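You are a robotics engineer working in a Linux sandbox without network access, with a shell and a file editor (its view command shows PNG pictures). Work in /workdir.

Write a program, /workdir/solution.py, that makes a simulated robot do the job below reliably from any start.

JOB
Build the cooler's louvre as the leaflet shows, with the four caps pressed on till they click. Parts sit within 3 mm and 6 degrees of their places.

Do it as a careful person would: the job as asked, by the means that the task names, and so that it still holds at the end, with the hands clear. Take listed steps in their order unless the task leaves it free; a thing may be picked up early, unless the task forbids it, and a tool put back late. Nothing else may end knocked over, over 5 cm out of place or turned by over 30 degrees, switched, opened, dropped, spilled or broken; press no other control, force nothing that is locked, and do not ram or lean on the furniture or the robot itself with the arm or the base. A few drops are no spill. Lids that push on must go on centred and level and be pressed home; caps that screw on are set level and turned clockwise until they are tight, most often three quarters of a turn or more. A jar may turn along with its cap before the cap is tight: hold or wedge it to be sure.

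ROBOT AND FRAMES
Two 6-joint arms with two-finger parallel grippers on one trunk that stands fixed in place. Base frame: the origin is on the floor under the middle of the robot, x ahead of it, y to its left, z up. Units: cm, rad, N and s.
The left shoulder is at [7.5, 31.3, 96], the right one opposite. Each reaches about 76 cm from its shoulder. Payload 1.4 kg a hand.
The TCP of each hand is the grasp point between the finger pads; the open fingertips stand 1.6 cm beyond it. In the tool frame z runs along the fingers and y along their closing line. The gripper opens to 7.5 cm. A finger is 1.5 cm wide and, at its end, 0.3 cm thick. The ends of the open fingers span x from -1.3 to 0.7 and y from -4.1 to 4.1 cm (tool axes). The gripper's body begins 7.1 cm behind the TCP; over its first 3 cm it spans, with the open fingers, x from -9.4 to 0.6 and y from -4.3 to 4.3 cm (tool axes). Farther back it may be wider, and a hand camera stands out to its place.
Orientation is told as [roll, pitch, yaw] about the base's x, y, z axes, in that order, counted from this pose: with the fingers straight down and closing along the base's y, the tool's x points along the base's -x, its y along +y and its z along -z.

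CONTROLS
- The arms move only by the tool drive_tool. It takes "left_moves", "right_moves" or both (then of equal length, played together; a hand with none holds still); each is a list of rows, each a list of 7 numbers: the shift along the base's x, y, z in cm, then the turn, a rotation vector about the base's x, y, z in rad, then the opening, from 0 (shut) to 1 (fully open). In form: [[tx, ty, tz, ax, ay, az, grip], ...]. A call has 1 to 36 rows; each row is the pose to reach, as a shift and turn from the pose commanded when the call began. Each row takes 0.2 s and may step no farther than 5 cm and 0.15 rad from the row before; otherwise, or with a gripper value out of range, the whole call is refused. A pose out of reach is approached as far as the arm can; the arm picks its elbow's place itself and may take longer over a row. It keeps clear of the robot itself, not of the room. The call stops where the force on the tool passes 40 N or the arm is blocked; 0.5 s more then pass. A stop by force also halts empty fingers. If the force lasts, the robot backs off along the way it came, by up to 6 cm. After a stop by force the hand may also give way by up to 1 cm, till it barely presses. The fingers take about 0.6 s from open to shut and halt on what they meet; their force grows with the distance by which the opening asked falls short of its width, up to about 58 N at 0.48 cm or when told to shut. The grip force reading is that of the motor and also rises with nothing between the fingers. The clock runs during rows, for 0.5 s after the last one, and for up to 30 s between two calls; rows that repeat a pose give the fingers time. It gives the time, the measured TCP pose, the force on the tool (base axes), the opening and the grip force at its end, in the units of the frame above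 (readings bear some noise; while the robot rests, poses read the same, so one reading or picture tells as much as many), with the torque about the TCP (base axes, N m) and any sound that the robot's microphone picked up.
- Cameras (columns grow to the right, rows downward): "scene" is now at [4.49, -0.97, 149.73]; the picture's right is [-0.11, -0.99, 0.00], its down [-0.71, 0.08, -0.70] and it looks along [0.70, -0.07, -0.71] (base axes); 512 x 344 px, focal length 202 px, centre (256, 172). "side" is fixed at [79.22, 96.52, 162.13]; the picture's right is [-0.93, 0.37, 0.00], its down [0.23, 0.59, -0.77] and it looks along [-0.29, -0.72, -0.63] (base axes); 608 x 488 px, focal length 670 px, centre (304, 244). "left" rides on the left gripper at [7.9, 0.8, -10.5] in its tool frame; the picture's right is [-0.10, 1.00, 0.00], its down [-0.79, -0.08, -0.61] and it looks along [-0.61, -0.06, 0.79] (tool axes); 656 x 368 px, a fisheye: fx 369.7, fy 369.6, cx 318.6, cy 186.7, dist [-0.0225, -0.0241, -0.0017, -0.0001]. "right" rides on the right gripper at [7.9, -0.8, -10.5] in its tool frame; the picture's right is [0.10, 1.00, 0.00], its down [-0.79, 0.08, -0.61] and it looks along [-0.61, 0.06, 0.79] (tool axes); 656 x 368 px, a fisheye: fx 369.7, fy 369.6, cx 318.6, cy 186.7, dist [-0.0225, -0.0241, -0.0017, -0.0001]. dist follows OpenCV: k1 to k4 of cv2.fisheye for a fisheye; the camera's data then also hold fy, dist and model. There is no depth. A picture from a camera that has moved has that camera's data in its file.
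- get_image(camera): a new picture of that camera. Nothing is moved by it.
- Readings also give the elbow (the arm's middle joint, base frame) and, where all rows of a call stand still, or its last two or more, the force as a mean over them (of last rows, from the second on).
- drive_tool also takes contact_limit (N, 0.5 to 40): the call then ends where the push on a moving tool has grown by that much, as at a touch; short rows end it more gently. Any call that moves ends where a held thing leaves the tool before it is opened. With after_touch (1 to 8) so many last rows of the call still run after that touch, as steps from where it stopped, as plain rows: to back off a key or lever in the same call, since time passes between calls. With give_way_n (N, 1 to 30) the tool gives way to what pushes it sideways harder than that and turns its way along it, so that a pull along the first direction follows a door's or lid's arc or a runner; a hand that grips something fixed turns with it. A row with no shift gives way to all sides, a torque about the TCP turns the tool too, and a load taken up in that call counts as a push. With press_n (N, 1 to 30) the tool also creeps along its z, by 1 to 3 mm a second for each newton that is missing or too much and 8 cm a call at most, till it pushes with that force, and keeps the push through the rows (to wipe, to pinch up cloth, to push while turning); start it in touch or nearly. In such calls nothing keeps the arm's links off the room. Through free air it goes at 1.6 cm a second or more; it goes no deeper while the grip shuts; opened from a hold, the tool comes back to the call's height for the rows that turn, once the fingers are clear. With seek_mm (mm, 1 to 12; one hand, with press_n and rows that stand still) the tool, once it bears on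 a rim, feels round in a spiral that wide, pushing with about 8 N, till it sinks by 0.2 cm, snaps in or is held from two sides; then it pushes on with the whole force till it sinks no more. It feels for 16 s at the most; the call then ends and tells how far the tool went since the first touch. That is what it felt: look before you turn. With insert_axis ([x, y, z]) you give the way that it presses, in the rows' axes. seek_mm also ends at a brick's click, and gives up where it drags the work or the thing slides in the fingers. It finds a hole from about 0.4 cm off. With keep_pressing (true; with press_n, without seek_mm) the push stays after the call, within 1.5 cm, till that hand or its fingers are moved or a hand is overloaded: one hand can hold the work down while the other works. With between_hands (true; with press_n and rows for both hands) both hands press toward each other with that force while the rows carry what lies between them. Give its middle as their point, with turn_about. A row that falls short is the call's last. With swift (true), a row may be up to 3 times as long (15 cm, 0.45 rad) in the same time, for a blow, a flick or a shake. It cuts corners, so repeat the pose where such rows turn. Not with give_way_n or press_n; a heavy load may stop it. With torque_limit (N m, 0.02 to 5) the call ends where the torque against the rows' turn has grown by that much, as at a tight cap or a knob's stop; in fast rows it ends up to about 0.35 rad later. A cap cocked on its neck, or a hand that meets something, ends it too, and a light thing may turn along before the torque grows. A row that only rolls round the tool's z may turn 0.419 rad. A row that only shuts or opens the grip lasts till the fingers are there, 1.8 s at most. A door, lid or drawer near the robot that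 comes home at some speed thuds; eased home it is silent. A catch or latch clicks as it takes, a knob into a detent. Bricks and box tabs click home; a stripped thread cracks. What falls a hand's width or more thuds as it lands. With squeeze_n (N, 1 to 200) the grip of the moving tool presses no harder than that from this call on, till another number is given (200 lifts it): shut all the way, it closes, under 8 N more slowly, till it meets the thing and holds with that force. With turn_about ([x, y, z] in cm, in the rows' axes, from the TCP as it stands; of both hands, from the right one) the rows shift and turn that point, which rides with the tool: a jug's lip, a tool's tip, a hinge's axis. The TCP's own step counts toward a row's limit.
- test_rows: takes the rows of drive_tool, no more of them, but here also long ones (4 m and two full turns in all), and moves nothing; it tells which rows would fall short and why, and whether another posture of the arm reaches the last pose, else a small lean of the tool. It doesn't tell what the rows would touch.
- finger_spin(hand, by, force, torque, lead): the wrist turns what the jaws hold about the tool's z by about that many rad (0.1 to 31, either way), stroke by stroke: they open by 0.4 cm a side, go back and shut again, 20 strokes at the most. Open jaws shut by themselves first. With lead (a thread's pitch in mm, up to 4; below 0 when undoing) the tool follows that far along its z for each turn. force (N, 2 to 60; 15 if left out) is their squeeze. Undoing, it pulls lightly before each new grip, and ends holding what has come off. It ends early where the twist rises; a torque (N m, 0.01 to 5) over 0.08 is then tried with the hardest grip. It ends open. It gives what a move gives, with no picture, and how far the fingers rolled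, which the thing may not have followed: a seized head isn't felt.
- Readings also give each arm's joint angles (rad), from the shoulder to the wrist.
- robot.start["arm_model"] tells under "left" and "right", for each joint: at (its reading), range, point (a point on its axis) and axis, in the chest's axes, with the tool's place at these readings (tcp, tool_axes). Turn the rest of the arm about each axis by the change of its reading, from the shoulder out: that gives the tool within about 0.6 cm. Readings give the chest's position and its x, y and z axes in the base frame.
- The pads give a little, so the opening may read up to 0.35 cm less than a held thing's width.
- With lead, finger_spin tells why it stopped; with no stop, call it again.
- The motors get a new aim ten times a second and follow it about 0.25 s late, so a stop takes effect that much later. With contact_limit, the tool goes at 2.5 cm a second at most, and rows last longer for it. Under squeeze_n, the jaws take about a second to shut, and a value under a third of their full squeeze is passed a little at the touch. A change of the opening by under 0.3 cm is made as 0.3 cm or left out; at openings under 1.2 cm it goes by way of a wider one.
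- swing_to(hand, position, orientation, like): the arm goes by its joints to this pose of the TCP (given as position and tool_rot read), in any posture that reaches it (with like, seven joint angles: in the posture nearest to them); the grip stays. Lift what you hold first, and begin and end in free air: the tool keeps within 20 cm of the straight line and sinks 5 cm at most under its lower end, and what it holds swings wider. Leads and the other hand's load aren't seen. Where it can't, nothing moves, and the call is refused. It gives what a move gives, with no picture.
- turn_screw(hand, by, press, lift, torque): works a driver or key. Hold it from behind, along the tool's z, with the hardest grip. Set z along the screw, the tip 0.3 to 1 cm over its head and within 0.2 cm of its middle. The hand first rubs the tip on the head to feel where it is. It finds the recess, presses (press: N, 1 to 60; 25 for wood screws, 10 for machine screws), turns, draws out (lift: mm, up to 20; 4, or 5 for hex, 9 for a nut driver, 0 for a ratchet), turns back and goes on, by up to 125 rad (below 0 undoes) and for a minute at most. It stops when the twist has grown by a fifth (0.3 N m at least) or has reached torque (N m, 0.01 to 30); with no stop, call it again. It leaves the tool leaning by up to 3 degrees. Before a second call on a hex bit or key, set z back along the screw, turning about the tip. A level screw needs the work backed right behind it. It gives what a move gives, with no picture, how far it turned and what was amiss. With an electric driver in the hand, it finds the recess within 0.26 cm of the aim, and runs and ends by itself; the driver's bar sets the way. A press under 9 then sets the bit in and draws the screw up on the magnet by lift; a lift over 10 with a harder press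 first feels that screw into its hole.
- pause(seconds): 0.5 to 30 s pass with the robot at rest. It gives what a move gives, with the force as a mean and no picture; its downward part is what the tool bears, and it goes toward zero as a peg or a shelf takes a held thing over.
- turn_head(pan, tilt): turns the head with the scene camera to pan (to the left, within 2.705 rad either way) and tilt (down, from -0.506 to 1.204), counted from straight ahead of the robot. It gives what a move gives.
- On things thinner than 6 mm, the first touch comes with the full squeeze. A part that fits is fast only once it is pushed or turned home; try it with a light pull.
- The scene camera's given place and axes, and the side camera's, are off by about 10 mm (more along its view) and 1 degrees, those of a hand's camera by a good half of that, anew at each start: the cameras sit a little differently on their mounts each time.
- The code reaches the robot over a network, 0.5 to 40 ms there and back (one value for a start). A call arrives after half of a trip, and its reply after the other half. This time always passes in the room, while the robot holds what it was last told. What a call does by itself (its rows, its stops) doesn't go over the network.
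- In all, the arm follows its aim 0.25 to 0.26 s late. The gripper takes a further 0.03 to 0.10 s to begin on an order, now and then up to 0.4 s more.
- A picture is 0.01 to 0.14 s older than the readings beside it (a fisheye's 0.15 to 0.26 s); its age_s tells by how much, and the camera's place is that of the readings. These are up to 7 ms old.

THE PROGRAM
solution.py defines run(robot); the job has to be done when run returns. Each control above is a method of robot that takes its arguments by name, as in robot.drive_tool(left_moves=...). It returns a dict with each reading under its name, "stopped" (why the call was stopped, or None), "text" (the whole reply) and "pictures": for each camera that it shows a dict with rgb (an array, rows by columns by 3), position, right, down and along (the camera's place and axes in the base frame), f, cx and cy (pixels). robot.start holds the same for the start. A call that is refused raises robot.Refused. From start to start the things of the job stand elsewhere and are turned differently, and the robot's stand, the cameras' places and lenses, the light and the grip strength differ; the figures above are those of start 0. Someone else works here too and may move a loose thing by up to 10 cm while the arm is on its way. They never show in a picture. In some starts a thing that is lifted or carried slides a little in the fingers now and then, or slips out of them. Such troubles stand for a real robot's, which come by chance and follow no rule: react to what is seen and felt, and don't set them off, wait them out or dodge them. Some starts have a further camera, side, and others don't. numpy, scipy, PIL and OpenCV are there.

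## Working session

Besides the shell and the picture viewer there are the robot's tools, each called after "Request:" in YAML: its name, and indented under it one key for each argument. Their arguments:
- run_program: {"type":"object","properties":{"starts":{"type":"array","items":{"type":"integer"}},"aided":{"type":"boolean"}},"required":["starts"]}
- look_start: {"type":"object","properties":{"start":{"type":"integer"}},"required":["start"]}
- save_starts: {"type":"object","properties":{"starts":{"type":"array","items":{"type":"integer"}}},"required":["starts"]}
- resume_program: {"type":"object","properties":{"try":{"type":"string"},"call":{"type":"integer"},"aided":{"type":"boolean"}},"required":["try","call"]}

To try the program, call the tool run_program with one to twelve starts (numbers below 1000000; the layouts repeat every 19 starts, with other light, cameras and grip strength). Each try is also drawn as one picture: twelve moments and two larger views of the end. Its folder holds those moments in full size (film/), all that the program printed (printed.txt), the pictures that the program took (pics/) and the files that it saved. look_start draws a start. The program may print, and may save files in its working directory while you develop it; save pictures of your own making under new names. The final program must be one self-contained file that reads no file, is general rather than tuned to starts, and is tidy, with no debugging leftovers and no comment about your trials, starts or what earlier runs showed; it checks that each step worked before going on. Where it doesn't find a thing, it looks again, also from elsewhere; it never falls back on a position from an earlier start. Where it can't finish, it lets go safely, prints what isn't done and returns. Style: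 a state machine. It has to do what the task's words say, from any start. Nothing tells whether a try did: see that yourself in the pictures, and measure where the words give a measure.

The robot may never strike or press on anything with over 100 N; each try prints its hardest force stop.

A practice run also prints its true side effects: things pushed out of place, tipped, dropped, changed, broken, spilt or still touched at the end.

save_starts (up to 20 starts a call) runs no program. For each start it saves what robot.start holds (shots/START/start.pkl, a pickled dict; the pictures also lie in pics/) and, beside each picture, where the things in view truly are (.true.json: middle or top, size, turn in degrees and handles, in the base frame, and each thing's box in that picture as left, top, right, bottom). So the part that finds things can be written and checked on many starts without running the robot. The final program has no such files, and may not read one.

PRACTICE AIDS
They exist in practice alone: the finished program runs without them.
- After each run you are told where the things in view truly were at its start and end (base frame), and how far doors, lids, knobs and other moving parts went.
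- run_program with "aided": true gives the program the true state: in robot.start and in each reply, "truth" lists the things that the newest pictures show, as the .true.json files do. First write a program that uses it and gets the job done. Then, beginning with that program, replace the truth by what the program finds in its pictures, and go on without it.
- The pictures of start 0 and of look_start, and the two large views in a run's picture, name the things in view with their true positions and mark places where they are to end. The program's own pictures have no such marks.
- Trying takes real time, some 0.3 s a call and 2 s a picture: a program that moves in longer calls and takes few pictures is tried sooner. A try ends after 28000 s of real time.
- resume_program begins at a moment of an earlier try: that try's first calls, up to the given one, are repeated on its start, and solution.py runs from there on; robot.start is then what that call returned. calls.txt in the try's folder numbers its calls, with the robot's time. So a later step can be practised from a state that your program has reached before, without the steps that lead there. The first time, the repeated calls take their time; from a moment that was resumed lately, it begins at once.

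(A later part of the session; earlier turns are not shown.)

Request:
run_program:
  starts: [9,10,11,12,13,14]
  aided: true

```text
start 9: the program ran to its end; ended at 34 s after 18 calls; force stops 0; side effects: none; picture: runs/033_start9/film.png
truly, at the start (base frame, cm): vane middle [51.7, 50.6, 75.8], turned -89.0 degrees; vane middle [51.7, 47.8, 75.8], turned -89.0 degrees; vane middle [51.7, 45.0, 75.8], turned -89.0 degrees; vane middle [51.8, 42.2, 75.8], turned -89.0 degrees; vane middle [51.8, 39.4, 75.8], turned -89.0 degrees; vane middle [51.9, 36.6, 75.8], turned -89.0 degrees; vane middle [51.9, 33.8, 75.8], turned -89.0 degrees; vane middle [51.9, 31.0, 75.8], turned -89.0 degrees; link bar middle [40.3, -22.4, 75.6], turned -76.0 degrees; keeper strip middle [50.9, -27.3, 75.2], turned -86.0 degrees; keeper strip middle [56.3, -26.9, 75.2], turned -86.0 degrees; press cap middle [42.0, 6.9, 74.3], turned 93.0 degrees; press cap middle [66.0, -38.3, 74.3], turned -68.0 degrees; press cap middle [65.5, -23.7, 74.3], turned -140.0 degrees; press cap middle [40.2, -37.7, 74.3], turned -91.0 degrees; strip rest middle [53.6, -27.1, 74.1], turned -86.0 degrees
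truly, at the end (base frame, cm): vane middle [51.7, 50.6, 75.8], turned -89.0 degrees; vane middle [51.7, 47.8, 75.8], turned -89.0 degrees; vane middle [51.7, 45.0, 75.8], turned -89.0 degrees; vane middle [51.8, 42.2, 75.8], turned -89.0 degrees; vane middle [51.8, 39.4, 75.8], turned -89.0 degrees; vane middle [51.9, 36.6, 75.8], turned -89.0 degrees; vane middle [51.9, 33.8, 75.8], turned -89.0 degrees; vane middle [51.9, 31.0, 75.8], turned -89.0 degrees; link bar middle [40.3, -22.4, 75.6], turned -76.0 degrees; keeper strip middle [50.9, -27.3, 75.2], turned -86.0 degrees; keeper strip middle [56.3, -26.9, 75.2], turned -86.0 degrees; press cap middle [42.0, 6.9, 74.3], turned 93.0 degrees; press cap middle [66.0, -38.3, 74.3], turned -68.0 degrees; press cap middle [65.5, -23.7, 74.3], turned -140.0 degrees; press cap middle [40.2, -37.7, 74.3], turned -91.0 degrees; vane stand middle [51.8, 40.8, 74.2], turned -89.0 degrees
Traceback (most recent call last):
  File "solution.py", line 2531, in run
    try: _run(_Rec(robot))
         ~~~~^^^^^^^^^^^^^
  File "solution.py", line 2598, in _run
    J.survey=survey; J.run()
                     ~~~~~^^
  File "solution.py", line 2264, in run
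    state = state()
  File "solution.py", line 2553, in f
    b=_io.BytesIO(); _P(b).dump(self); _JOBS[len(_LOG)-1,name]=b.getvalue()
                     ~~~~~~~~~~^^^^^^
AttributeError: Can't get local object '_run.<locals>.<lambda>'

start 10: the program ran to its end; ended at 34 s after 18 calls; force stops 0; side effects: none; picture: runs/033_start10/film.png
truly, at the start (base frame, cm): vane middle [48.6, 33.1, 76.7], turned -66.0 degrees; vane middle [49.7, 30.6, 76.7], turned -66.0 degrees; vane middle [50.8, 28.0, 76.7], turned -66.0 degrees; vane middle [52.0, 25.4, 76.7], turned -66.0 degrees; vane middle [53.1, 22.9, 76.7], turned -66.0 degrees; vane middle [54.2, 20.3, 76.7], turned -66.0 degrees; vane middle [55.3, 17.7, 76.7], turned -66.0 degrees; vane middle [56.4, 15.2, 76.7], turned -66.0 degrees; link bar middle [44.5, -33.0, 76.5], turned -82.0 degrees; keeper strip middle [62.9, -40.0, 76.1], turned -99.0 degrees; keeper strip middle [68.2, -40.9, 76.1], turned -99.0 degrees; press cap middle [74.2, -4.1, 75.2], turned 94.0 degrees; press cap middle [39.4, -28.1, 75.2], turned 94.0 degrees; press cap middle [56.3, -36.5, 75.2], turned 146.0 degrees; press cap middle [45.2, -51.0, 75.2], turned -179.0 degrees; vane stand middle [52.5, 24.1, 75.1], turned -66.0 degrees
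truly, at the end (base frame, cm): vane middle [48.6, 33.1, 76.7], turned -66.0 degrees; vane middle [49.7, 30.6, 76.7], turned -66.0 degrees; vane middle [50.8, 28.0, 76.7], turned -66.0 degrees; vane middle [52.0, 25.4, 76.7], turned -66.0 degrees; vane middle [53.1, 22.9, 76.7], turned -66.0 degrees; vane middle [54.2, 20.3, 76.7], turned -66.0 degrees; vane middle [55.3, 17.7, 76.7], turned -66.0 degrees; vane middle [56.4, 15.2, 76.7], turned -66.0 degrees; link bar middle [44.5, -33.0, 76.5], turned -82.0 degrees; keeper strip middle [62.9, -40.0, 76.1], turned -99.0 degrees; keeper strip middle [68.2, -40.9, 76.1], turned -99.0 degrees; press cap middle [74.2, -4.1, 75.2], turned 94.0 degrees; press cap middle [39.4, -28.1, 75.2], turned 94.0 degrees; press cap middle [56.3, -36.5, 75.2], turned 146.0 degrees; press cap middle [45.2, -51.0, 75.2], turned -179.0 degrees; vane stand middle [52.5, 24.1, 75.1], turned -66.0 degrees
Traceback (most recent call last):
  File "solution.py", line 2531, in run
    try: _run(_Rec(robot))
         ~~~~^^^^^^^^^^^^^
  File "solution.py", line 2598, in _run
    J.survey=survey; J.run()
                     ~~~~~^^
  File "solution.py", line 2264, in run
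    state = state()
  File "solution.py", line 2553, in f
    b=_io.BytesIO(); _P(b).dump(self); _JOBS[len(_LOG)-1,name]=b.getvalue()
                     ~~~~~~~~~~^^^^^^
AttributeError: Can't get local object '_run.<locals>.<lambda>'

start 11: the program ran to its end; ended at 33 s after 18 calls; force stops 0; side effects: none; picture: runs/033_start11/film.png
truly, at the start (base frame, cm): vane middle [50.5, 43.1, 76.0], turned -84.0 degrees; vane middle [50.8, 40.3, 76.0], turned -84.0 degrees; vane middle [51.1, 37.6, 76.0], turned -84.0 degrees; vane middle [51.4, 34.8, 76.0], turned -84.0 degrees; vane middle [51.7, 32.0, 76.0], turned -84.0 degrees; vane middle [52.0, 29.2, 76.0], turned -84.0 degrees; vane middle [52.3, 26.4, 76.0], turned -84.0 degrees; vane middle [52.6, 23.6, 76.0], turned -84.0 degrees; link bar middle [46.2, -25.8, 75.8], turned 99.0 degrees; keeper strip middle [56.2, -34.1, 75.4], turned -85.0 degrees; keeper strip middle [61.6, -33.6, 75.4], turned -85.0 degrees; press cap middle [42.7, 3.4, 74.5], turned 2.0 degrees; press cap middle [62.5, -15.7, 74.5], turned -48.0 degrees; press cap middle [69.8, -31.1, 74.5], turned -112.0 degrees; vane stand middle [51.5, 33.4, 74.4], turned -84.0 degrees; strip rest middle [58.9, -33.9, 74.3], turned -85.0 degrees
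truly, at the end (base frame, cm): vane middle [50.5, 43.1, 76.0], turned -84.0 degrees; vane middle [50.8, 40.3, 76.0], turned -84.0 degrees; vane middle [51.1, 37.6, 76.0], turned -84.0 degrees; vane middle [51.4, 34.8, 76.0], turned -84.0 degrees; vane middle [51.7, 32.0, 76.0], turned -84.0 degrees; vane middle [52.0, 29.2, 76.0], turned -84.0 degrees; vane middle [52.3, 26.4, 76.0], turned -84.0 degrees; vane middle [52.6, 23.6, 76.0], turned -84.0 degrees; link bar middle [46.2, -25.8, 75.8], turned 99.0 degrees; keeper strip middle [56.2, -34.1, 75.4], turned -85.0 degrees; keeper strip middle [61.6, -33.6, 75.4], turned -85.0 degrees; press cap middle [42.7, 3.4, 74.5], turned 2.0 degrees; press cap middle [62.5, -15.7, 74.5], turned -48.0 degrees; press cap middle [69.8, -31.1, 74.5], turned -112.0 degrees; press cap middle [72.4, -5.1, 74.5], turned -78.0 degrees; vane stand middle [51.5, 33.4, 74.4], turned -84.0 degrees
Traceback (most recent call last):
  File "solution.py", line 2531, in run
    try: _run(_Rec(robot))
         ~~~~^^^^^^^^^^^^^
  File "solution.py", line 2598, in _run
    J.survey=survey; J.run()
                     ~~~~~^^
  File "solution.py", line 2264, in run
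    state = state()
  File "solution.py", line 2553, in f
    b=_io.BytesIO(); _P(b).dump(self); _JOBS[len(_LOG)-1,name]=b.getvalue()
                     ~~~~~~~~~~^^^^^^
AttributeError: Can't get local object '_run.<locals>.<lambda>'

start 12: the program ran to its end; ended at 34 s after 18 calls; force stops 0; side effects: none; picture: runs/033_start12/film.png
truly, at the start (base frame, cm): vane middle [55.5, 42.6, 76.7], turned -93.0 degrees; vane middle [55.4, 39.8, 76.7], turned -93.0 degrees; vane middle [55.2, 37.0, 76.7], turned -93.0 degrees; vane middle [55.1, 34.2, 76.7], turned -93.0 degrees; vane middle [54.9, 31.4, 76.7], turned -93.0 degrees; vane middle [54.8, 28.6, 76.7], turned -93.0 degrees; vane middle [54.6, 25.8, 76.7], turned -93.0 degrees; vane middle [54.5, 23.0, 76.7], turned -93.0 degrees; link bar middle [40.3, -37.8, 76.5], turned -94.0 degrees; keeper strip middle [46.8, -37.3, 76.1], turned -105.0 degrees; keeper strip middle [52.1, -38.7, 76.1], turned -105.0 degrees; press cap middle [68.5, -19.9, 75.2], turned -128.0 degrees; press cap middle [47.9, -20.3, 75.2], turned 39.0 degrees; press cap middle [60.3, -51.7, 75.2], turned 154.0 degrees; strip rest middle [49.5, -38.0, 75.0], turned -105.0 degrees; vane stand middle [55.0, 32.8, 75.2], turned -93.0 degrees
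truly, at the end (base frame, cm): vane middle [55.5, 42.6, 76.7], turned -93.0 degrees; vane middle [55.4, 39.8, 76.7], turned -93.0 degrees; vane middle [55.2, 37.0, 76.7], turned -93.0 degrees; vane middle [55.1, 34.2, 76.7], turned -93.0 degrees; vane middle [54.9, 31.4, 76.7], turned -93.0 degrees; vane middle [54.8, 28.6, 76.7], turned -93.0 degrees; vane middle [54.6, 25.8, 76.7], turned -93.0 degrees; vane middle [54.5, 23.0, 76.7], turned -93.0 degrees; link bar middle [40.3, -37.8, 76.5], turned -94.0 degrees; keeper strip middle [46.8, -37.3, 76.1], turned -105.0 degrees; keeper strip middle [52.1, -38.7, 76.1], turned -105.0 degrees; press cap middle [68.5, -19.9, 75.2], turned -128.0 degrees; press cap middle [47.9, -20.3, 75.2], turned 39.0 degrees; press cap middle [65.3, -15.0, 75.2], turned -144.0 degrees; press cap middle [60.3, -51.7, 75.2], turned 154.0 degrees; strip rest middle [49.5, -38.0, 75.0], turned -105.0 degrees
Traceback (most recent call last):
  File "solution.py", line 2531, in run
    try: _run(_Rec(robot))
         ~~~~^^^^^^^^^^^^^
  File "solution.py", line 2598, in _run
    J.survey=survey; J.run()
                     ~~~~~^^
  File "solution.py", line 2264, in run
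    state = state()
  File "solution.py", line 2553, in f
    b=_io.BytesIO(); _P(b).dump(self); _JOBS[len(_LOG)-1,name]=b.getvalue()
                     ~~~~~~~~~~^^^^^^
AttributeError: Can't get local object '_run.<locals>.<lambda>'

start 13: the program ran to its end; ended at 34 s after 18 calls; force stops 0; side effects: none; picture: runs/033_start13/film.png
truly, at the start (base frame, cm): vane middle [55.4, 45.0, 76.3], turned -85.0 degrees; vane middle [55.6, 42.2, 76.3], turned -85.0 degrees; vane middle [55.9, 39.5, 76.3], turned -85.0 degrees; vane middle [56.2, 36.7, 76.3], turned -85.0 degrees; vane middle [56.4, 33.9, 76.3], turned -85.0 degrees; vane middle [56.7, 31.1, 76.3], turned -85.0 degrees; vane middle [57.0, 28.3, 76.3], turned -85.0 degrees; vane middle [57.2, 25.5, 76.3], turned -85.0 degrees; link bar middle [43.2, -38.6, 76.1], turned -78.0 degrees; keeper strip middle [52.2, -27.0, 75.7], turned -93.0 degrees; keeper strip middle [57.5, -27.3, 75.7], turned -93.0 degrees; press cap middle [38.6, -0.1, 74.8], turned -5.0 degrees; press cap middle [38.9, -8.3, 74.8], turned 101.0 degrees; press cap middle [60.9, -42.6, 74.8], turned -101.0 degrees; strip rest middle [54.8, -27.1, 74.6], turned -93.0 degrees
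truly, at the end (base frame, cm): vane middle [55.4, 45.0, 76.3], turned -85.0 degrees; vane middle [55.6, 42.2, 76.3], turned -85.0 degrees; vane middle [55.9, 39.5, 76.3], turned -85.0 degrees; vane middle [56.2, 36.7, 76.3], turned -85.0 degrees; vane middle [56.4, 33.9, 76.3], turned -85.0 degrees; vane middle [56.7, 31.1, 76.3], turned -85.0 degrees; vane middle [57.0, 28.3, 76.3], turned -85.0 degrees; vane middle [57.2, 25.5, 76.3], turned -85.0 degrees; link bar middle [43.2, -38.6, 76.1], turned -78.0 degrees; keeper strip middle [52.2, -27.0, 75.7], turned -93.0 degrees; keeper strip middle [57.5, -27.3, 75.7], turned -93.0 degrees; press cap middle [38.6, -0.1, 74.8], turned -5.0 degrees; press cap middle [71.2, 3.5, 74.8], turned 32.0 degrees; press cap middle [38.9, -8.3, 74.8], turned 101.0 degrees; press cap middle [60.9, -42.6, 74.8], turned -101.0 degrees; vane stand middle [56.3, 35.3, 74.7], turned -85.0 degrees
Traceback (most recent call last):
  File "solution.py", line 2531, in run
    try: _run(_Rec(robot))
         ~~~~^^^^^^^^^^^^^
  File "solution.py", line 2598, in _run
    J.survey=survey; J.run()
                     ~~~~~^^
  File "solution.py", line 2264, in run
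    state = state()
  File "solution.py", line 2553, in f
    b=_io.BytesIO(); _P(b).dump(self); _JOBS[len(_LOG)-1,name]=b.getvalue()
                     ~~~~~~~~~~^^^^^^
AttributeError: Can't get local object '_run.<locals>.<lambda>'

start 14: the program ran to its end; ended at 33 s after 18 calls; force stops 0; side effects: none; picture: runs/033_start14/film.png
truly, at the start (base frame, cm): vane middle [43.4, 44.7, 75.9], turned -76.0 degrees; vane middle [44.1, 42.0, 75.9], turned -76.0 degrees; vane middle [44.8, 39.3, 75.9], turned -76.0 degrees; vane middle [45.4, 36.6, 75.9], turned -76.0 degrees; vane middle [46.1, 33.8, 75.9], turned -76.0 degrees; vane middle [46.8, 31.1, 75.9], turned -76.0 degrees; vane middle [47.4, 28.4, 75.9], turned -76.0 degrees; vane middle [48.1, 25.7, 75.9], turned -76.0 degrees; link bar middle [38.4, 9.3, 75.7], turned -76.0 degrees; keeper strip middle [51.2, -29.2, 75.3], turned -89.0 degrees; keeper strip middle [56.6, -29.1, 75.3], turned -89.0 degrees; press cap middle [62.3, -18.7, 74.4], turned 15.0 degrees; press cap middle [39.7, -11.4, 74.4], turned -5.0 degrees; press cap middle [45.1, -34.1, 74.4], turned 157.0 degrees; press cap middle [71.2, -43.0, 74.4], turned -34.0 degrees; vane stand middle [45.8, 35.2, 74.3], turned -76.0 degrees
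truly, at the end (base frame, cm): vane middle [43.4, 44.7, 75.9], turned -76.0 degrees; vane middle [44.1, 42.0, 75.9], turned -76.0 degrees; vane middle [44.8, 39.3, 75.9], turned -76.0 degrees; vane middle [45.4, 36.6, 75.9], turned -76.0 degrees; vane middle [46.1, 33.8, 75.9], turned -76.0 degrees; vane middle [46.8, 31.1, 75.9], turned -76.0 degrees; vane middle [47.4, 28.4, 75.9], turned -76.0 degrees; vane middle [48.1, 25.7, 75.9], turned -76.0 degrees; link bar middle [38.4, 9.3, 75.7], turned -76.0 degrees; keeper strip middle [51.2, -29.2, 75.3], turned -89.0 degrees; keeper strip middle [56.6, -29.1, 75.3], turned -89.0 degrees; press cap middle [62.3, -18.7, 74.4], turned 15.0 degrees; press cap middle [39.7, -11.4, 74.4], turned -5.0 degrees; press cap middle [45.1, -34.1, 74.4], turned 157.0 degrees; vane stand middle [45.8, 35.2, 74.3], turned -76.0 degrees; strip rest middle [53.9, -29.2, 74.2], turned -89.0 degrees
Traceback (most recent call last):
  File "solution.py", line 2531, in run
    try: _run(_Rec(robot))
         ~~~~^^^^^^^^^^^^^
  File "solution.py", line 2598, in _run
    J.survey=survey; J.run()
                     ~~~~~^^
  File "solution.py", line 2264, in run
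    state = state()
  File "solution.py", line 2553, in f
    b=_io.BytesIO(); _P(b).dump(self); _JOBS[len(_LOG)-1,name]=b.getvalue()
                     ~~~~~~~~~~^^^^^^
AttributeError: Can't get local object '_run.<locals>.<lambda>'
```

```bash
cd /workdir && ls . dev src keep && wc -l src/* && cat build.py dev/rec.py dev/drop.py dev/drops_kl.py
```

```text
.:
build.py
dev
keep
pics
runs
shots
solution.py
src
start0
summ.py

dev:
brief.py
core.py
crop.py
data.py
drop.py
drops_data.py
drops_kl.py
dry.py
dry2.py
e1.py
explib.py
finger.pkl
fingerfit.py
geo.py
keep.sh
kin0.py
maps.py
mont.py
off.py
par.sh
rec.py
replay.py
slips.py
sounds.py
stats.py
sub.py
t1.py
t10.py
t11.py
t12.py
t13.py
t14.py
t15.py
t16.py
t17.py
t18.py
t19.py
t2.py
t20.py
t21.py
t22.py
t23.py
t24.py
t25.py
t26.py
t27.py
t28.py
t29.py
t3.py
t30.py
t31.py
t32.py
t33.py
t34.py
t35.py
t36.py
t37.py
t38.py
t39.py
t4.py
t40.py
t41.py
t42.py
t43.py
t44.py
t45.py
t46.py
t47.py
t48.py
t49.py
t5.py
t50.py
t51.py
t52.py
t53.py
t54.py
t55.py
t56.py
t57.py
t58.py
t59.py
t6.py
t60.py
t7.py
t8.py
t9.py
tt.py
x1.py
x2.py
x3.py
x4.py
x5.py
x6.py
x7.py
x8.py
x9.py
xlib.py
zoom.py

keep:
L0.pkl
L1.pkl
L10.pkl
L11.pkl
L12.pkl
L13.pkl
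L14.pkl
L15.pkl
L16.pkl
L17.pkl
L17b.pkl
L18.pkl
L2.pkl
L3.pkl
L4.pkl
L5.pkl
L6.pkl
L7.pkl
L8.pkl
L9.pkl
sol_024.py
sol_029.py
sol_031.py
src_024
src_031

src:
a_geom.py
b_shape.py
c_view.py
d_fit.py
e_kin.py
f_parts.py
g_hand.py
h_world.py
i_find.py
j_plan.py
j_sweep.py
k_skills.py
l_job.py
   101 src/a_geom.py
   102 src/b_shape.py
   105 src/c_view.py
   151 src/d_fit.py
    64 src/e_kin.py
   106 src/f_parts.py
   271 src/g_hand.py
   229 src/h_world.py
   286 src/i_find.py
   367 src/j_plan.py
    69 src/j_sweep.py
   314 src/k_skills.py
   322 src/l_job.py
  2487 total
import sys,glob
src=''.join(open(f).read() for f in sorted(glob.glob('/workdir/src/[a-z]_*.py')))
if len(sys.argv)==1: src=''.join(l for l in src.splitlines(True) if not l.rstrip().endswith('#D'))
for f in sys.argv[1:]: src+='\n'+(open(f).read() if f.endswith('.py') else f)
open('/workdir/solution.py','w').write(src.rstrip()+'\n')
compile(src,'solution.py','exec'); print(len(src.split('\n')),'lines')
# ======== development harness
import pickle as _pk, time as _time, traceback as _tb, os as _os
np.set_printoptions(precision=2, suppress=True, linewidth=200)
_LOG = []; _NOTES = []; _SNAPS = {}
def note(*a):
    _NOTES.append(f'[{len(_LOG)-1}] '+' '.join(f'{x:.2f}' if isinstance(x,(float,np.floating)) else str(x) for x in a))
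def _lq(seen,v):
    q=[seen.seen(t,[v]) for t in seen.landmarks[1:]]; n=sum(c for a,c in q)
    return f'{sum(a*c for a,c in q)/max(n,1):.2f}/{n}'
def note_look(seen):
    F=seen.world.frame; W=seen.world
    _SNAPS[len(_LOG)-1]=dict(hands=[dict(mount=h.mount,residual=h.residual,joints=h.joints,width=h.width,lag=h.lag) for h in W.hands],model=W.hands[0].model.x.copy(),
        things=[(t.kind.name,t._T,t.hand and t.hand.side,t.grip,t in W.things,t.seated) for t in seen.shown+[t for t in W.things if t not in seen.shown]],
        loose=[(seen.shown.index(t),seen.sigma.reshape(-1,6)[len(seen.views)+k]) for k,t in enumerate(seen.loose)],views=[v.hand.side for v in seen.views],x=seen.x)
    note('  look',*[f"{v.hand.side[0]}:F{seen.seen(F,[v])[0]:.2f}/{seen.seen(F,[v])[1]} L{_lq(seen,v)}"+''.join(f" t{seen.seen(t,[v])[0]:.2f}/{seen.seen(t,[v])[1]}" for t in seen.loose) for v in seen.views],*[f'c{seen.colour(t):.2f}' for t in seen.loose],'x',seen.x.reshape(-1,6)[:,:3].ravel())
    ims=[]
    for v in seen.views:
        im=cv2.resize((255*(v.picture.rgb[...,::-1]/255)**.7).astype(np.uint8),None,fx=2,fy=2,interpolation=cv2.INTER_CUBIC)
        for x in seen.fit.sights:
            if x.used and x.picture is v.picture:
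                for u in x.pixels(x.outline(seen.fit.sights,900)[0]):
                    a,b=np.round(u*2+.5).astype(int); im[b:b+1,a:a+2]=(0,255,0) if x.key[1] is F else (0,0,255)
        ims.append(im[::-1,::-1])
    cv2.imwrite(f'look{len(_LOG)-1:04d}.jpg',np.vstack(ims),[cv2.IMWRITE_JPEG_QUALITY,85])
def _strip(r): return {k: (v if k != 'pictures' else {c: {a: b for a, b in p.items() if a != 'rgb'} for c, p in v.items()}) for k, v in r.items()}
class _Rec:
    def __init__(s, robot):
        s._r, s.start, s.Refused = robot, robot.start, robot.Refused
        _LOG.append(('start', {}, _strip(robot.start)))
    def __getattr__(s, name):
        def f(**kw):
            try: r = getattr(s._r, name)(**kw)
            except s.Refused as e:
                _LOG.append((name, kw, {'refused': str(e)})); raise
            _LOG.append((name, kw, _strip(r)))
            for k in r:
                if 'sound' in k and r[k]: note('SOUND',r[k])
            return r
        return f
_run = run
def run(robot):
    t0=_time.process_time()
    try: _run(_Rec(robot))
    except Exception: print(_tb.format_exc()[-700:]); note(_tb.format_exc())
    finally:
        note('cpu',_time.process_time()-t0)
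        _pk.dump((_KEPT,_JOBS),open('jobs.pkl','wb')); _pk.dump(_LOG, open('log.pkl', 'wb')); _pk.dump(_SNAPS, open('snaps.pkl', 'wb')); open('notes.txt','w').write('\n'.join(_NOTES)+'\n')
# the job's state at each choice
import io as _io
_KEPT=[]; _JOBS={}
class _P(_pk.Pickler):
    def persistent_id(s,o):
        if isinstance(o,Kind): return ('kind',o.name)
        if isinstance(o,_Rec): return ('robot',)
        if isinstance(o,View): return ('view',o.hand.side)
        if isinstance(o,dict) and 'text' in o: return ('reply',)
        if isinstance(o,Bench):
            if not any(o.__dict__ is k for k in _KEPT): _KEPT.append(o.__dict__)
            return ('bench',len(_KEPT)-1)
        if isinstance(o,Grip): return next((('grip',k.name,h.grips.index(o)) for k,h in HANDLING.items() if o in h.grips),None)
        if isinstance(o,type) and o.__name__ in globals() and o.__module__==Job.__module__: return ('class',o.__name__)
def _keeping(name):
    old=getattr(Job,name)
    def f(self):
        b=_io.BytesIO(); _P(b).dump(self); _JOBS[len(_LOG)-1,name]=b.getvalue()
        try: return old(self)
        finally:
            if name=='report': _pk.dump((_KEPT,_JOBS),open('jobs.pkl','wb'))
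    f.__name__=name; setattr(Job,name,f)
for _n in ('choose','sweep','carry','report'): _keeping(_n)
# ======== development: lets things fall
import random as _rnd
_R=_rnd.Random(_os.urandom(8)); _ARM={'way':None,'job':None}
_play=Hand.play
def _dropping(self,rows,openings=None,**o):
    if _ARM['way'] is not None and self.load and openings is None:
        P=np.array([self.aim[:3,3]]+[T[:3,3] for T in rows]); d=np.cumsum(np.linalg.norm(np.diff(P,axis=0),axis=1))
        _ARM['calls']-=1
        if d[-1]>=_ARM['way'] or _ARM['calls']<=0:
            k=min(int(np.searchsorted(d,_ARM['way'])),len(rows)-1); _ARM['way']=None
            if k==len(rows)-1 and len(rows)>12: k=_R.randrange(2,len(rows)-6)
            part=list(rows[:k+3])
            while len(part)<k+3: part.append(part[-1])
            _play(self,part,[0.0]*k+[self.width+0.7]*3); self.aim=self.aim; _play(self,[self.aim]*2,self.width+0.3); _play(self,[self.aim]*2,0.0)
            note('DROP',self.load.kind.name,self.load.T[:3,3],self.width); print('drop',self.load.kind.name,len(_LOG)-1,'height %.0f'%(self.load.T[2,3]-_ARM['job'].world.table))
            if self.width<0.1: raise Lost(self.load,'slipped out of the fingers')
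            return True
        _ARM['way']-=d[-1]
    return _play(self,rows,openings,**o)
Hand.play=_dropping
def _arm(J,way=None): _ARM.update(way=way or 1.5+_R.expovariate(1/11),calls=2,job=J)
def _run(robot):
    J=Job(robot); J.survey(); W=J.world; J.seats=[s for s in J.seats if s.kind in (LINK_BAR,STRIP)]; home=W.all(LINK_BAR)[0].T; done=[]
    J.fetching=lambda p: None; tk=J.take; bo=J.back_off; fin=J.finish
    def take():
        s=J.empty_seats()[0]
        if s not in done and J.move.place is s: done.append(s); _arm(J,3+_R.expovariate(1/11))
        return tk()
    def back_off():
        if J.seats[0].kind is LINK_BAR: J.seats[0].T=home
        return bo()
    def finish():
        e=J.empty_seats()
        if e and e[0].kind is LINK_BAR: J.seats.remove(e[0]); J.troubles=0; W.things+=[Thing(LINK_BAR,pose((0,0,0)))]*missing(W,LINK_BAR); J.searches=len(W.lost); return J.choose
        return fin()
    J.take,J.back_off,J.finish=take,back_off,finish
    def survey(): return J.choose
    J.survey=survey; J.run()
```

```bash
cd /workdir && cat src/a_geom.py src/b_shape.py src/c_view.py src/d_fit.py
```

```text
import copy
import re

import cv2
import numpy as np
from scipy import ndimage
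from scipy.spatial import ConvexHull, cKDTree
from scipy.spatial.distance import cdist
from scipy.spatial.transform import Rotation

# ---------------------------------------------------------------- rigid poses

EX, EY, EZ = np.eye(3)
DOWN = np.diag([-1.0, 1.0, -1.0])      # the tool's axes at roll = pitch = yaw = 0
DEG = np.pi / 180


def unit(v):
    return v / np.maximum(np.linalg.norm(v, axis=-1, keepdims=True), 1e-12)


def turn(vector):
    return cv2.Rodrigues(np.array(vector, float))[0]


def turn_of(rot):
    return Rotation.from_matrix(rot).as_rotvec()


def pose(position=(0, 0, 0), rot=None):
    T = np.eye(4)
    T[:3, 3] = position
    if rot is not None:
        T[:3, :3] = rot
    return T


def level(position, yaw=0.0):
    return pose(position, turn(EZ * yaw))


def inv(T):
    return pose(-T[:3, :3].T @ T[:3, 3], T[:3, :3].T)


def apply(T, points):
    if T.ndim == 2:
        return np.asarray(points, float) @ T[:3, :3].T + T[:3, 3]
    return points @ np.swapaxes(T[..., :3, :3], -1, -2) + T[..., None, :3, 3]


def nudge(step):
    """The pose for six numbers: a shift and a rotation vector."""
    return pose(step[:3], turn(step[3:]))


def step_of(T):
    return np.r_[T[:3, 3], turn_of(T[:3, :3])]


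def shifted(T, shift):
    T = T.copy()
    T[..., :3, 3] += shift
    return T


def change(start, end):
    """The shift and turn from one pose to another, in the base's axes."""
    return np.r_[end[:3, 3] - start[:3, 3], turn_of(end[:3, :3] @ start[:3, :3].T)]


def changed(T, step):
    return pose(T[:3, 3] + step[:3], turn(step[3:]) @ T[:3, :3])


def gap(T, other):
    return np.linalg.norm((T - other)[:3, 3])


def slid(T, toward):
    """T, moved as near to another pose as sliding on a level plane can bring it."""
    return changed(T, change(T, toward) * [1, 1, 0, 0, 0, 1])


def yaw_of(T):
    return np.arctan2(T[1, 0], T[0, 0])


def wrap(angle, period=2 * np.pi):
    return (angle + period / 2) % period - period / 2


def grid(*axes):
    return np.stack(np.meshgrid(*axes, indexing="ij"), -1).reshape(-1, len(axes))


def span(half, step):
    n = int(round(half / step))
    return np.arange(-n, n + 1) * step


# ---------------------------------------------------------------- solid models

def box(low, high):
    return grid(*zip(low, high))


def prism(outline, axis, low, high):
    return np.array([np.insert(np.array(p, float), axis, c) for p in outline for c in (low, high)])


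class Shape:
    """A union of convex blocks (corner lists) and rods (end, end, radius), with its edges."""

    def __init__(self, blocks, rods=(), rings=(), pitch=0.2):
        self.rods = [(np.array(a, float), np.array(b, float), r) for a, b, r in rods]
        self.pitch = pitch
        angles = np.arange(10) * np.pi / 5
        round_blocks = [np.vstack([self.circle(end, b - a, r, angles)[0] for end in (a, b)])
                        for a, b, r in self.rods]
        self.blocks = [np.unique(np.array(b, float), axis=0) for b in blocks] + round_blocks
        planes = [np.unique(ConvexHull(b).equations.round(5), axis=0) for b in self.blocks]
        self.planes = np.vstack(planes).astype(np.float32)
        self.firsts = np.cumsum([0] + [len(p) for p in planes[:-1]])
        self.corners = np.vstack(self.blocks)
        solid = self.blocks[:len(blocks)] or self.blocks
        self.core = np.vstack([0.6 * b + 0.4 * b.mean(0) for b in solid])
        points, tangents = [np.zeros((0, 3))], [np.zeros((0, 3))]
        for corners, faces in zip(self.blocks[:len(blocks)], planes):
            on = np.abs(corners @ faces[:, :3].T + faces[:, 3]) < 1e-3
            for i, j in zip(*np.nonzero(np.triu(on.astype(int) @ on.T >= 2, 1))):
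                line, way = self._line(corners[i], corners[j])
                n1, n2 = faces[on[i] & on[j], :3][:2]
                if n1 @ n2 < 0.95:
                    keep = self._is_crease(line, way[0], n1, n2)
                    points.append(line[keep])
                    tangents.append(way[keep])
        for centre, axis, r in list(rings) + [(e, b - a, r) for a, b, r in self.rods for e in (a, b)]:
            count = max(10, int(2 * np.pi * r / pitch))
            line, way = self.circle(centre, axis, r, np.arange(count) * 2 * np.pi / count)
            points.append(line)
            tangents.append(way)
        self.points, self.tangents = np.vstack(points), np.vstack(tangents)

    @staticmethod
    def circle(centre, axis, radius, angles):
        axis = unit(np.array(axis, float))
        u = unit(np.cross(axis, np.eye(3)[np.argmin(np.abs(axis))]))
        out = np.outer(np.cos(angles), u) + np.outer(np.sin(angles), np.cross(axis, u))
        return centre + radius * out, np.cross(axis, out)

    def _line(self, a, b):
        count = max(1, int(np.linalg.norm(b - a) / self.pitch))
        part = (np.arange(count) + 0.5) / count
        return a + np.outer(part, b - a), np.tile(unit(b - a), (count, 1))

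    def _is_crease(self, line, way, n1, n2):
        """False where a neighbouring block buries the edge or continues its face."""
        out = np.linalg.solve(np.array([n1, n2, way]), [[1, 1, -1], [1, -1, 1], [0, 0, 0]]).T
        filled = sum((self.depth(line + 0.02 * o) < 0).astype(int) for o in out)
        return filled % 2 == 0

    def depth(self, points):
        """About the distance of points from the solid, negative inside."""
        return np.maximum.reduceat(points @ self.planes[:, :3].T + self.planes[:, 3], self.firsts, 1).min(1)

    def edges(self, eye):
        """Points and directions along all creases and the rods' outlines as seen from eye."""
        points, tangents = [self.points], [self.tangents]
        for a, b, r in self.rods:
            side = r * unit(np.cross(b - a, eye - a))
            for s in (side, -side):
                line, way = self._line(a + s, b + s)
                points.append(line)
                tangents.append(way)
        return np.vstack(points), np.vstack(tangents)

    def hides(self, eye, points, margin=-0.015):
        """Whether the solid, grown by margin, lies between eye and each point."""
        normals = self.planes[:, :3]
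        room = (margin - self.planes[:, 3] - normals @ eye).astype(np.float32)
        rate = (points - eye).astype(np.float32) @ normals.T
        rate[np.abs(rate) < 1e-7] = 1e-7
        t = room / rate
        enter = np.maximum.reduceat(np.where(rate < 0, t, 0), self.firsts, 1)
        leave = np.minimum.reduceat(np.where(rate > 0, t, 1), self.firsts, 1)
        return (np.maximum(enter, 0) < np.minimum(leave, 1)).any(1)


class Wire:
    """Straight edges alone: (end, end, number of points)."""

    def __init__(self, lines):
        self.points = np.vstack([np.linspace(a, b, n) for a, b, n in lines])
        self.tangents = np.vstack([np.tile(unit(np.subtract(b, a)), (n, 1)) for a, b, n in lines])

    def edges(self, eye):
        return self.points, self.tangents

    def hides(self, eye, points, margin):
        return np.zeros(len(points), bool)


# ---------------------------------------------------------------- pictures

GAMMA = 1.6                             # a blurred edge is steepest at its true place in brightness to this power


def ramp(value, zero, one):
    return np.clip((value - zero) / (one - zero), 0, 1)


class Picture:
    """One fisheye picture of a hand camera; points are in the camera's axes."""

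    def __init__(self, data):
        self.rgb = np.asarray(data["rgb"])
        self.focal = np.float32([data["f"], data["fy"]])
        self.centre = np.float32([data["cx"], data["cy"]])
        self.dist = [float(k) for k in data["dist"]]
        self.size = np.array(self.rgb.shape[1::-1])
        self.tone = np.log(cv2.GaussianBlur(np.float32(self.rgb), (0, 0), 0.7) + 25)
        self.light = cv2.GaussianBlur(np.float32(self.rgb) ** GAMMA, (0, 0), 0.7)
        self._responses, self._likeness = {}, {}

    def _bend(self, angle):
        k, t = self.dist, angle * angle
        return 1 + t * (k[0] + t * (k[1] + t * (k[2] + t * k[3])))

    def project(self, points):
        radius = np.sqrt(points[..., 0] ** 2 + points[..., 1] ** 2 + 1e-12)
        angle = np.arctan2(radius, points[..., 2])
        scale = angle * self._bend(np.minimum(angle, 1.3)) / radius
        return points[..., :2] * scale[..., None] * self.focal + self.centre

    def rays(self, pixels):
        flat = (np.asarray(pixels, float) - self.centre) / self.focal
        bent = np.maximum(np.linalg.norm(flat, axis=-1), 1e-9)
        angle = bent
        for _ in range(6):
            angle = bent / self._bend(angle)
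        return np.concatenate([flat * (np.sin(angle) / bent)[..., None], np.cos(angle)[..., None]], -1)

    def inside(self, pixels, border=3):
        within = (pixels > border) & (pixels < np.float32(self.size - 1 - border))
        return within[..., 0] & within[..., 1]

    @staticmethod
    def sample(image, pixels):
        shape = pixels.shape[:-1]
        flat = pixels.reshape(len(pixels), -1, 2).astype(np.float32)
        values = cv2.remap(image, flat[..., 0], flat[..., 1], cv2.INTER_LINEAR, borderMode=cv2.BORDER_REPLICATE)
        return values.reshape(shape + image.shape[2:])

    def response(self, blur=0):
        """For eight directions, how much each pixel looks like an edge across that direction."""
        if blur not in self._responses:
            if blur:
                layers = [cv2.GaussianBlur(cv2.dilate(np.float32(m), np.ones((3, 3))), (0, 0), blur) for m in self.response()]
            else:
                gx, gy = (cv2.Sobel(self.tone, cv2.CV_32F, *order, scale=0.125) for order in ((1, 0), (0, 1)))
                xx, xy, yy = ((a * b).mean(2) for a, b in ((gx, gx), (gx, gy), (gy, gy)))
                floor = 0.012 ** 2 + 3 * np.median(xx + yy)
                across = (np.cos(a) ** 2 * xx + np.sin(2 * a) * xy + np.sin(a) ** 2 * yy
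                          for a in np.arange(8) * np.pi / 8)
                layers = [np.maximum(3 * part - 2 * (xx + yy), 0) / (xx + yy + floor) for part in across]
            self._responses[blur] = np.array(layers, np.float16)
        return self._responses[blur]

    def likeness(self, colour):
        """From 0 to 1, how well each pixel has that colour, judged against the table's wood."""
        if not self._likeness:
            red, green, blue = np.moveaxis(self.tone, -1, 0)
            warm = red - blue
            near = np.s_[:self.size[1] * 2 // 3]
            wood = warm[near] > min(0.25, np.percentile(warm[near], 70))
            wood_warm, wood_red, wood_green = (np.median(m[near][wood]) for m in (warm, red, green))
            plain = ramp(warm, 0.7 * wood_warm, 0.35 * wood_warm) * ramp(warm, -0.45, -0.3)
            blueness = ramp(warm, -0.2, -0.45)
            self._likeness = {
                "blue": blueness,
                "orange": ramp(warm - wood_warm, 0.15, 0.45) * ramp(red - wood_red, -0.25, 0.05),
                "white": plain * ramp(green - wood_green, 0.0, 0.35),
                "cream": ramp(warm, 1.1 * wood_warm, 0.6 * wood_warm) * ramp(green - wood_green, 0.0, 0.3),
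                "grey": plain * ramp(green - wood_green, 0.65, 0.4),
                "black": plain * ramp(red - wood_red, -0.25, -0.55) * (1 - cv2.dilate(blueness, np.ones((5, 5)))),
                "wood": ramp(warm, 0.4 * wood_warm, 0.7 * wood_warm)}
        return self._likeness[colour].astype(np.float32)

    def find_edges(self, pixels, normals, reach):
        """Along each normal, the offset in pixels of the likeliest edge, and a weight from 0 to 1."""
        steps = span(reach + 1.0, 0.5)
        lines = pixels[:, None] + steps[:, None] * normals[:, None]
        along = (normals[:, ::-1] * [1, -1])[:, None]
        profile = sum(self.sample(self.light, lines + k * along) for k in (-1.2, 0, 1.2)) / 3
        mean = profile.mean(1, keepdims=True) + 1
        profile = profile / (GAMMA * mean * (1 + 25 / mean ** (1 / GAMMA)))
        slope = np.sqrt(((profile[:, 2:] - profile[:, :-2]) ** 2).mean(2))
        before, middle, after = slope[:, :-2], slope[:, 1:-1], slope[:, 2:]
        steps = steps[2:-2]
        strength = middle ** 2 / (middle ** 2 + 0.025 ** 2) * ((middle >= before) & (middle >= after))
        best = np.argmax(strength * np.sqrt(middle) * np.exp(-1.5 * (steps / reach) ** 2), 1)
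        pick = np.arange(len(best)), best
        curve = np.minimum(before[pick] - 2 * middle[pick] + after[pick], -1e-9)
        fine = np.clip(0.25 * (before[pick] - after[pick]) / curve, -0.25, 0.25)
        return steps[best] + fine, strength[pick]


# ---------------------------------------------------------------- fitting models to pictures

def direction(normals):
    """Which of eight directions in the picture each normal has."""
    return np.round(np.arctan2(normals[:, 1], normals[:, 0]) * 8 / np.pi).astype(int) % 8


class Sight:
    """A shape at a pose in a picture's camera axes; one that is not used only hides the others."""

    def __init__(self, picture, shape, T, used=True, margin=-0.015, colour=None, weight=1.0):
        self.picture, self.shape, self.T = picture, shape, T
        self.used, self.margin, self.colour, self.weight = used, margin, colour, weight

    def hides(self, points, margin=None):
        back = inv(self.T)
        return self.shape.hides(back[:3, 3], apply(back, points), self.margin if margin is None else margin)

    def in_view(self, points, sights):
        """Which of the points (shape's axes) lie in the picture, with no other shape before them."""
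        seen = apply(self.T, points)
        free = (seen[:, 2] > 1) & self.picture.inside(self.picture.project(seen))
        for other in sights:
            if other.picture is self.picture and other is not self and free.any():
                free[free] = ~other.hides(seen[free])
        return free

    def outline(self, sights, most=700):
        """The visible edge points (shape's axes) and their normals in the picture."""
        picture, most = self.picture, int(most * self.weight)
        points, tangents = self.shape.edges(inv(self.T)[:3, 3])
        seen = apply(self.T, points)
        pixels = picture.project(seen)
        way = picture.project(apply(self.T, points + 0.05 * tangents)) - pixels
        size = 0.05 * picture.focal[0] / np.linalg.norm(seen, axis=1)
        index = np.nonzero((seen[:, 2] > 1) & picture.inside(pixels) & (np.linalg.norm(way, axis=1) > 0.15 * size))[0]
        index = index[::max(1, len(index) // (4 * most))]
        if len(index):
            index = index[~self.hides(seen[index], -0.015)]
        index = index[self.in_view(points[index], sights)]
        normals = unit(way[index, ::-1] * [1, -1])
        if len(index) > 1:
            i, j = cKDTree(pixels[index]).query_pairs(3.0, output_type="ndarray").T
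            apart = np.abs(((pixels[index[i]] - pixels[index[j]]) * normals[i]).sum(1))
            twin = (np.abs((normals[i] * normals[j]).sum(1)) > 0.85) & (apart > 0.8) & (apart < 2.0)
            single = ~np.isin(np.arange(len(index)), np.r_[i[twin], j[twin]])
            if single.mean() > 0.3:
                index, normals = index[single], normals[single]
        keep = np.unique(np.linspace(0, len(index) - 1, min(most, len(index))).astype(int))
        return points[index[keep]], normals[keep]

    def pixels(self, points):
        return self.picture.project(apply(self.T, points))

    def ends_score(self, sights, axis, shifts):
        """How well a long shape's ends lie on the picture, for each shift along its axis."""
        points, normals = self.outline(sights)
        along = points @ axis
        way = unit(self.pixels(points + 0.05 * axis) - self.pixels(points))
        ends = (np.abs((way * normals).sum(1)) > 0.4) & (np.abs(along) > 0.7 * (self.shape.corners @ axis).max())
        if not ends.any():
            return np.zeros(len(shifts))
        moved, outward = points[ends] + shifts[:, None, None] * axis, 0.25 * np.sign(along[ends, None]) * axis
        u, v = np.moveaxis(np.clip(self.pixels(moved) + 0.5, 0, self.picture.size - 1).astype(int), -1, 0)
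        inner, outer = (self.picture.sample(self.picture.likeness(self.colour), self.pixels(moved - s * outward)) for s in SIDES)
        return (self.picture.response(0.8)[direction(normals[ends]), v, u] + 0.7 * (inner - outer)).sum(1)


def search(scene, start, offsets, blur, most=120):
    """How well scene(start + offset) lies on its pictures, for each offset; shifts are taken as linear."""
    sights = scene(start)
    moved = [scene(start + 1e-3 * e) if offsets[:, k].any() else sights for k, e in enumerate(np.eye(len(start)))]
    batches = np.array_split(offsets.astype(np.float32), len(offsets) // 1000 + 1)

    def mean_on(n, points, layers, which, unseen):
        """For each offset, the mean of a layer for each point at the pixel where that point shows."""
        picture, seen, means = sights[n].picture, apply(sights[n].T, points), []
        rates = np.array([(apply(m[n].T, points) - seen) / 1e-3 for m in moved], np.float32)
        for batch in batches:
            pixels = picture.project(seen.astype(np.float32) + np.tensordot(batch, rates, 1))
            u, v = np.moveaxis(np.clip(pixels + 0.5, 0, np.float32(picture.size - 1)).astype(np.int32), -1, 0)
            means.append(np.where(picture.inside(pixels, 1), layers[which, v, u], np.float32(unseen)).mean(1, np.float32))
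        return np.concatenate(means)

    total, count = np.zeros(len(offsets)), 0
    for n, sight in enumerate(sights):
        points, normals = sight.outline(sights, most) if sight.used else ((), ())
        if len(points) < 4:
            continue
        score = mean_on(n, points, sight.picture.response(blur), direction(normals), 0.2)
        core = sight.shape.core[sight.in_view(sight.shape.core, sights)][:most] if sight.colour else ()
        if len(core):
            score += 0.4 * mean_on(n, core, sight.picture.likeness(sight.colour)[None], 0, 0.5)
        total += len(points) * score
        count += len(points)
    return total / max(count, 1)


def home_in(scene, start, sigma, tries=4000):
    """The numbers, within a few sigma of start, at which the scene lies best on its pictures."""
    random = np.random.default_rng(0)
    x = start
    for scale, blur, count in ((1.2, 3.0, tries), (0.4, 1.5, tries // 3), (0.15, 0.8, tries // 5)):
        offsets = random.standard_normal((count, len(x))) * sigma * scale
        offsets[0] = 0
        strain = (((x + offsets - start) / np.maximum(sigma, 1e-6)) ** 2).sum(1)
        x = x + offsets[np.argmax(search(scene, x, offsets, blur) - 0.002 * strain)]
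    return x


class Fit:
    """Adjusts the numbers x of scene(x) till its shapes lie on the edges of their pictures.

    Beforehand x is zero, give or take sigma. Afterwards `match` tells for each sight the share
    of its edge points that lie on an edge, and `count` how many there are."""

    def __init__(self, scene, sigma, start=None, reaches=(4, 3, 2, 2, 1.5)):
        sigma = np.asarray(sigma, float)
        x = np.zeros(len(sigma)) if start is None else np.array(start, float)
        outlines = None
        for stage, reach in enumerate(reaches):
            sights = scene(x)
            if stage % 2 == 0:
                outlines = {n: s.outline(sights) for n, s in enumerate(sights) if s.used}
            moved = [scene(x + 1e-4 * e) for e in np.eye(len(x))]
            self.match, self.count = np.zeros(len(sights)), np.zeros(len(sights), int)
            rows, misses, weights = [np.zeros((0, len(x)))], [[]], [[]]
            for n, (points, normals) in outlines.items():
                if len(points) < 4:
                    continue
                pixels = sights[n].pixels(points)
                miss, weight = sights[n].picture.find_edges(pixels, normals, max(reach, 2.0))
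                rates = [((m[n].pixels(points) - pixels) * normals).sum(1) / 1e-4 for m in moved]
                self.match[n], self.count[n] = np.mean(weight * (np.abs(miss) < 1.0)), len(points)
                rows.append(np.array(rates).T)
                misses.append(miss)
                alike = np.abs(normals @ normals.T) > 0.92
                weights.append(weight * sights[n].weight ** 2 / (1 + alike.sum(1) / 20))
            rows, misses, weights = np.vstack(rows), np.hstack(misses), np.hstack(weights)
            step = np.zeros(len(x))
            for _ in range(5):
                trust = weights / (1 + ((misses - rows @ step) / (0.35 * reach)) ** 2) ** 2 / 0.4 ** 2
                self.information = rows.T @ (trust[:, None] * rows) + np.diag(sigma ** -2.0)
                step = np.linalg.solve(self.information, rows.T @ (trust * misses) - x / sigma ** 2)
            x = x + step
        self.x, self.sights = x, scene(x)
        self.covariance = np.linalg.inv(self.information)
        shares = self.count * [sight.weight for sight in self.sights]
        self.quality = self.match @ shares / max(shares.sum(), 1)
```

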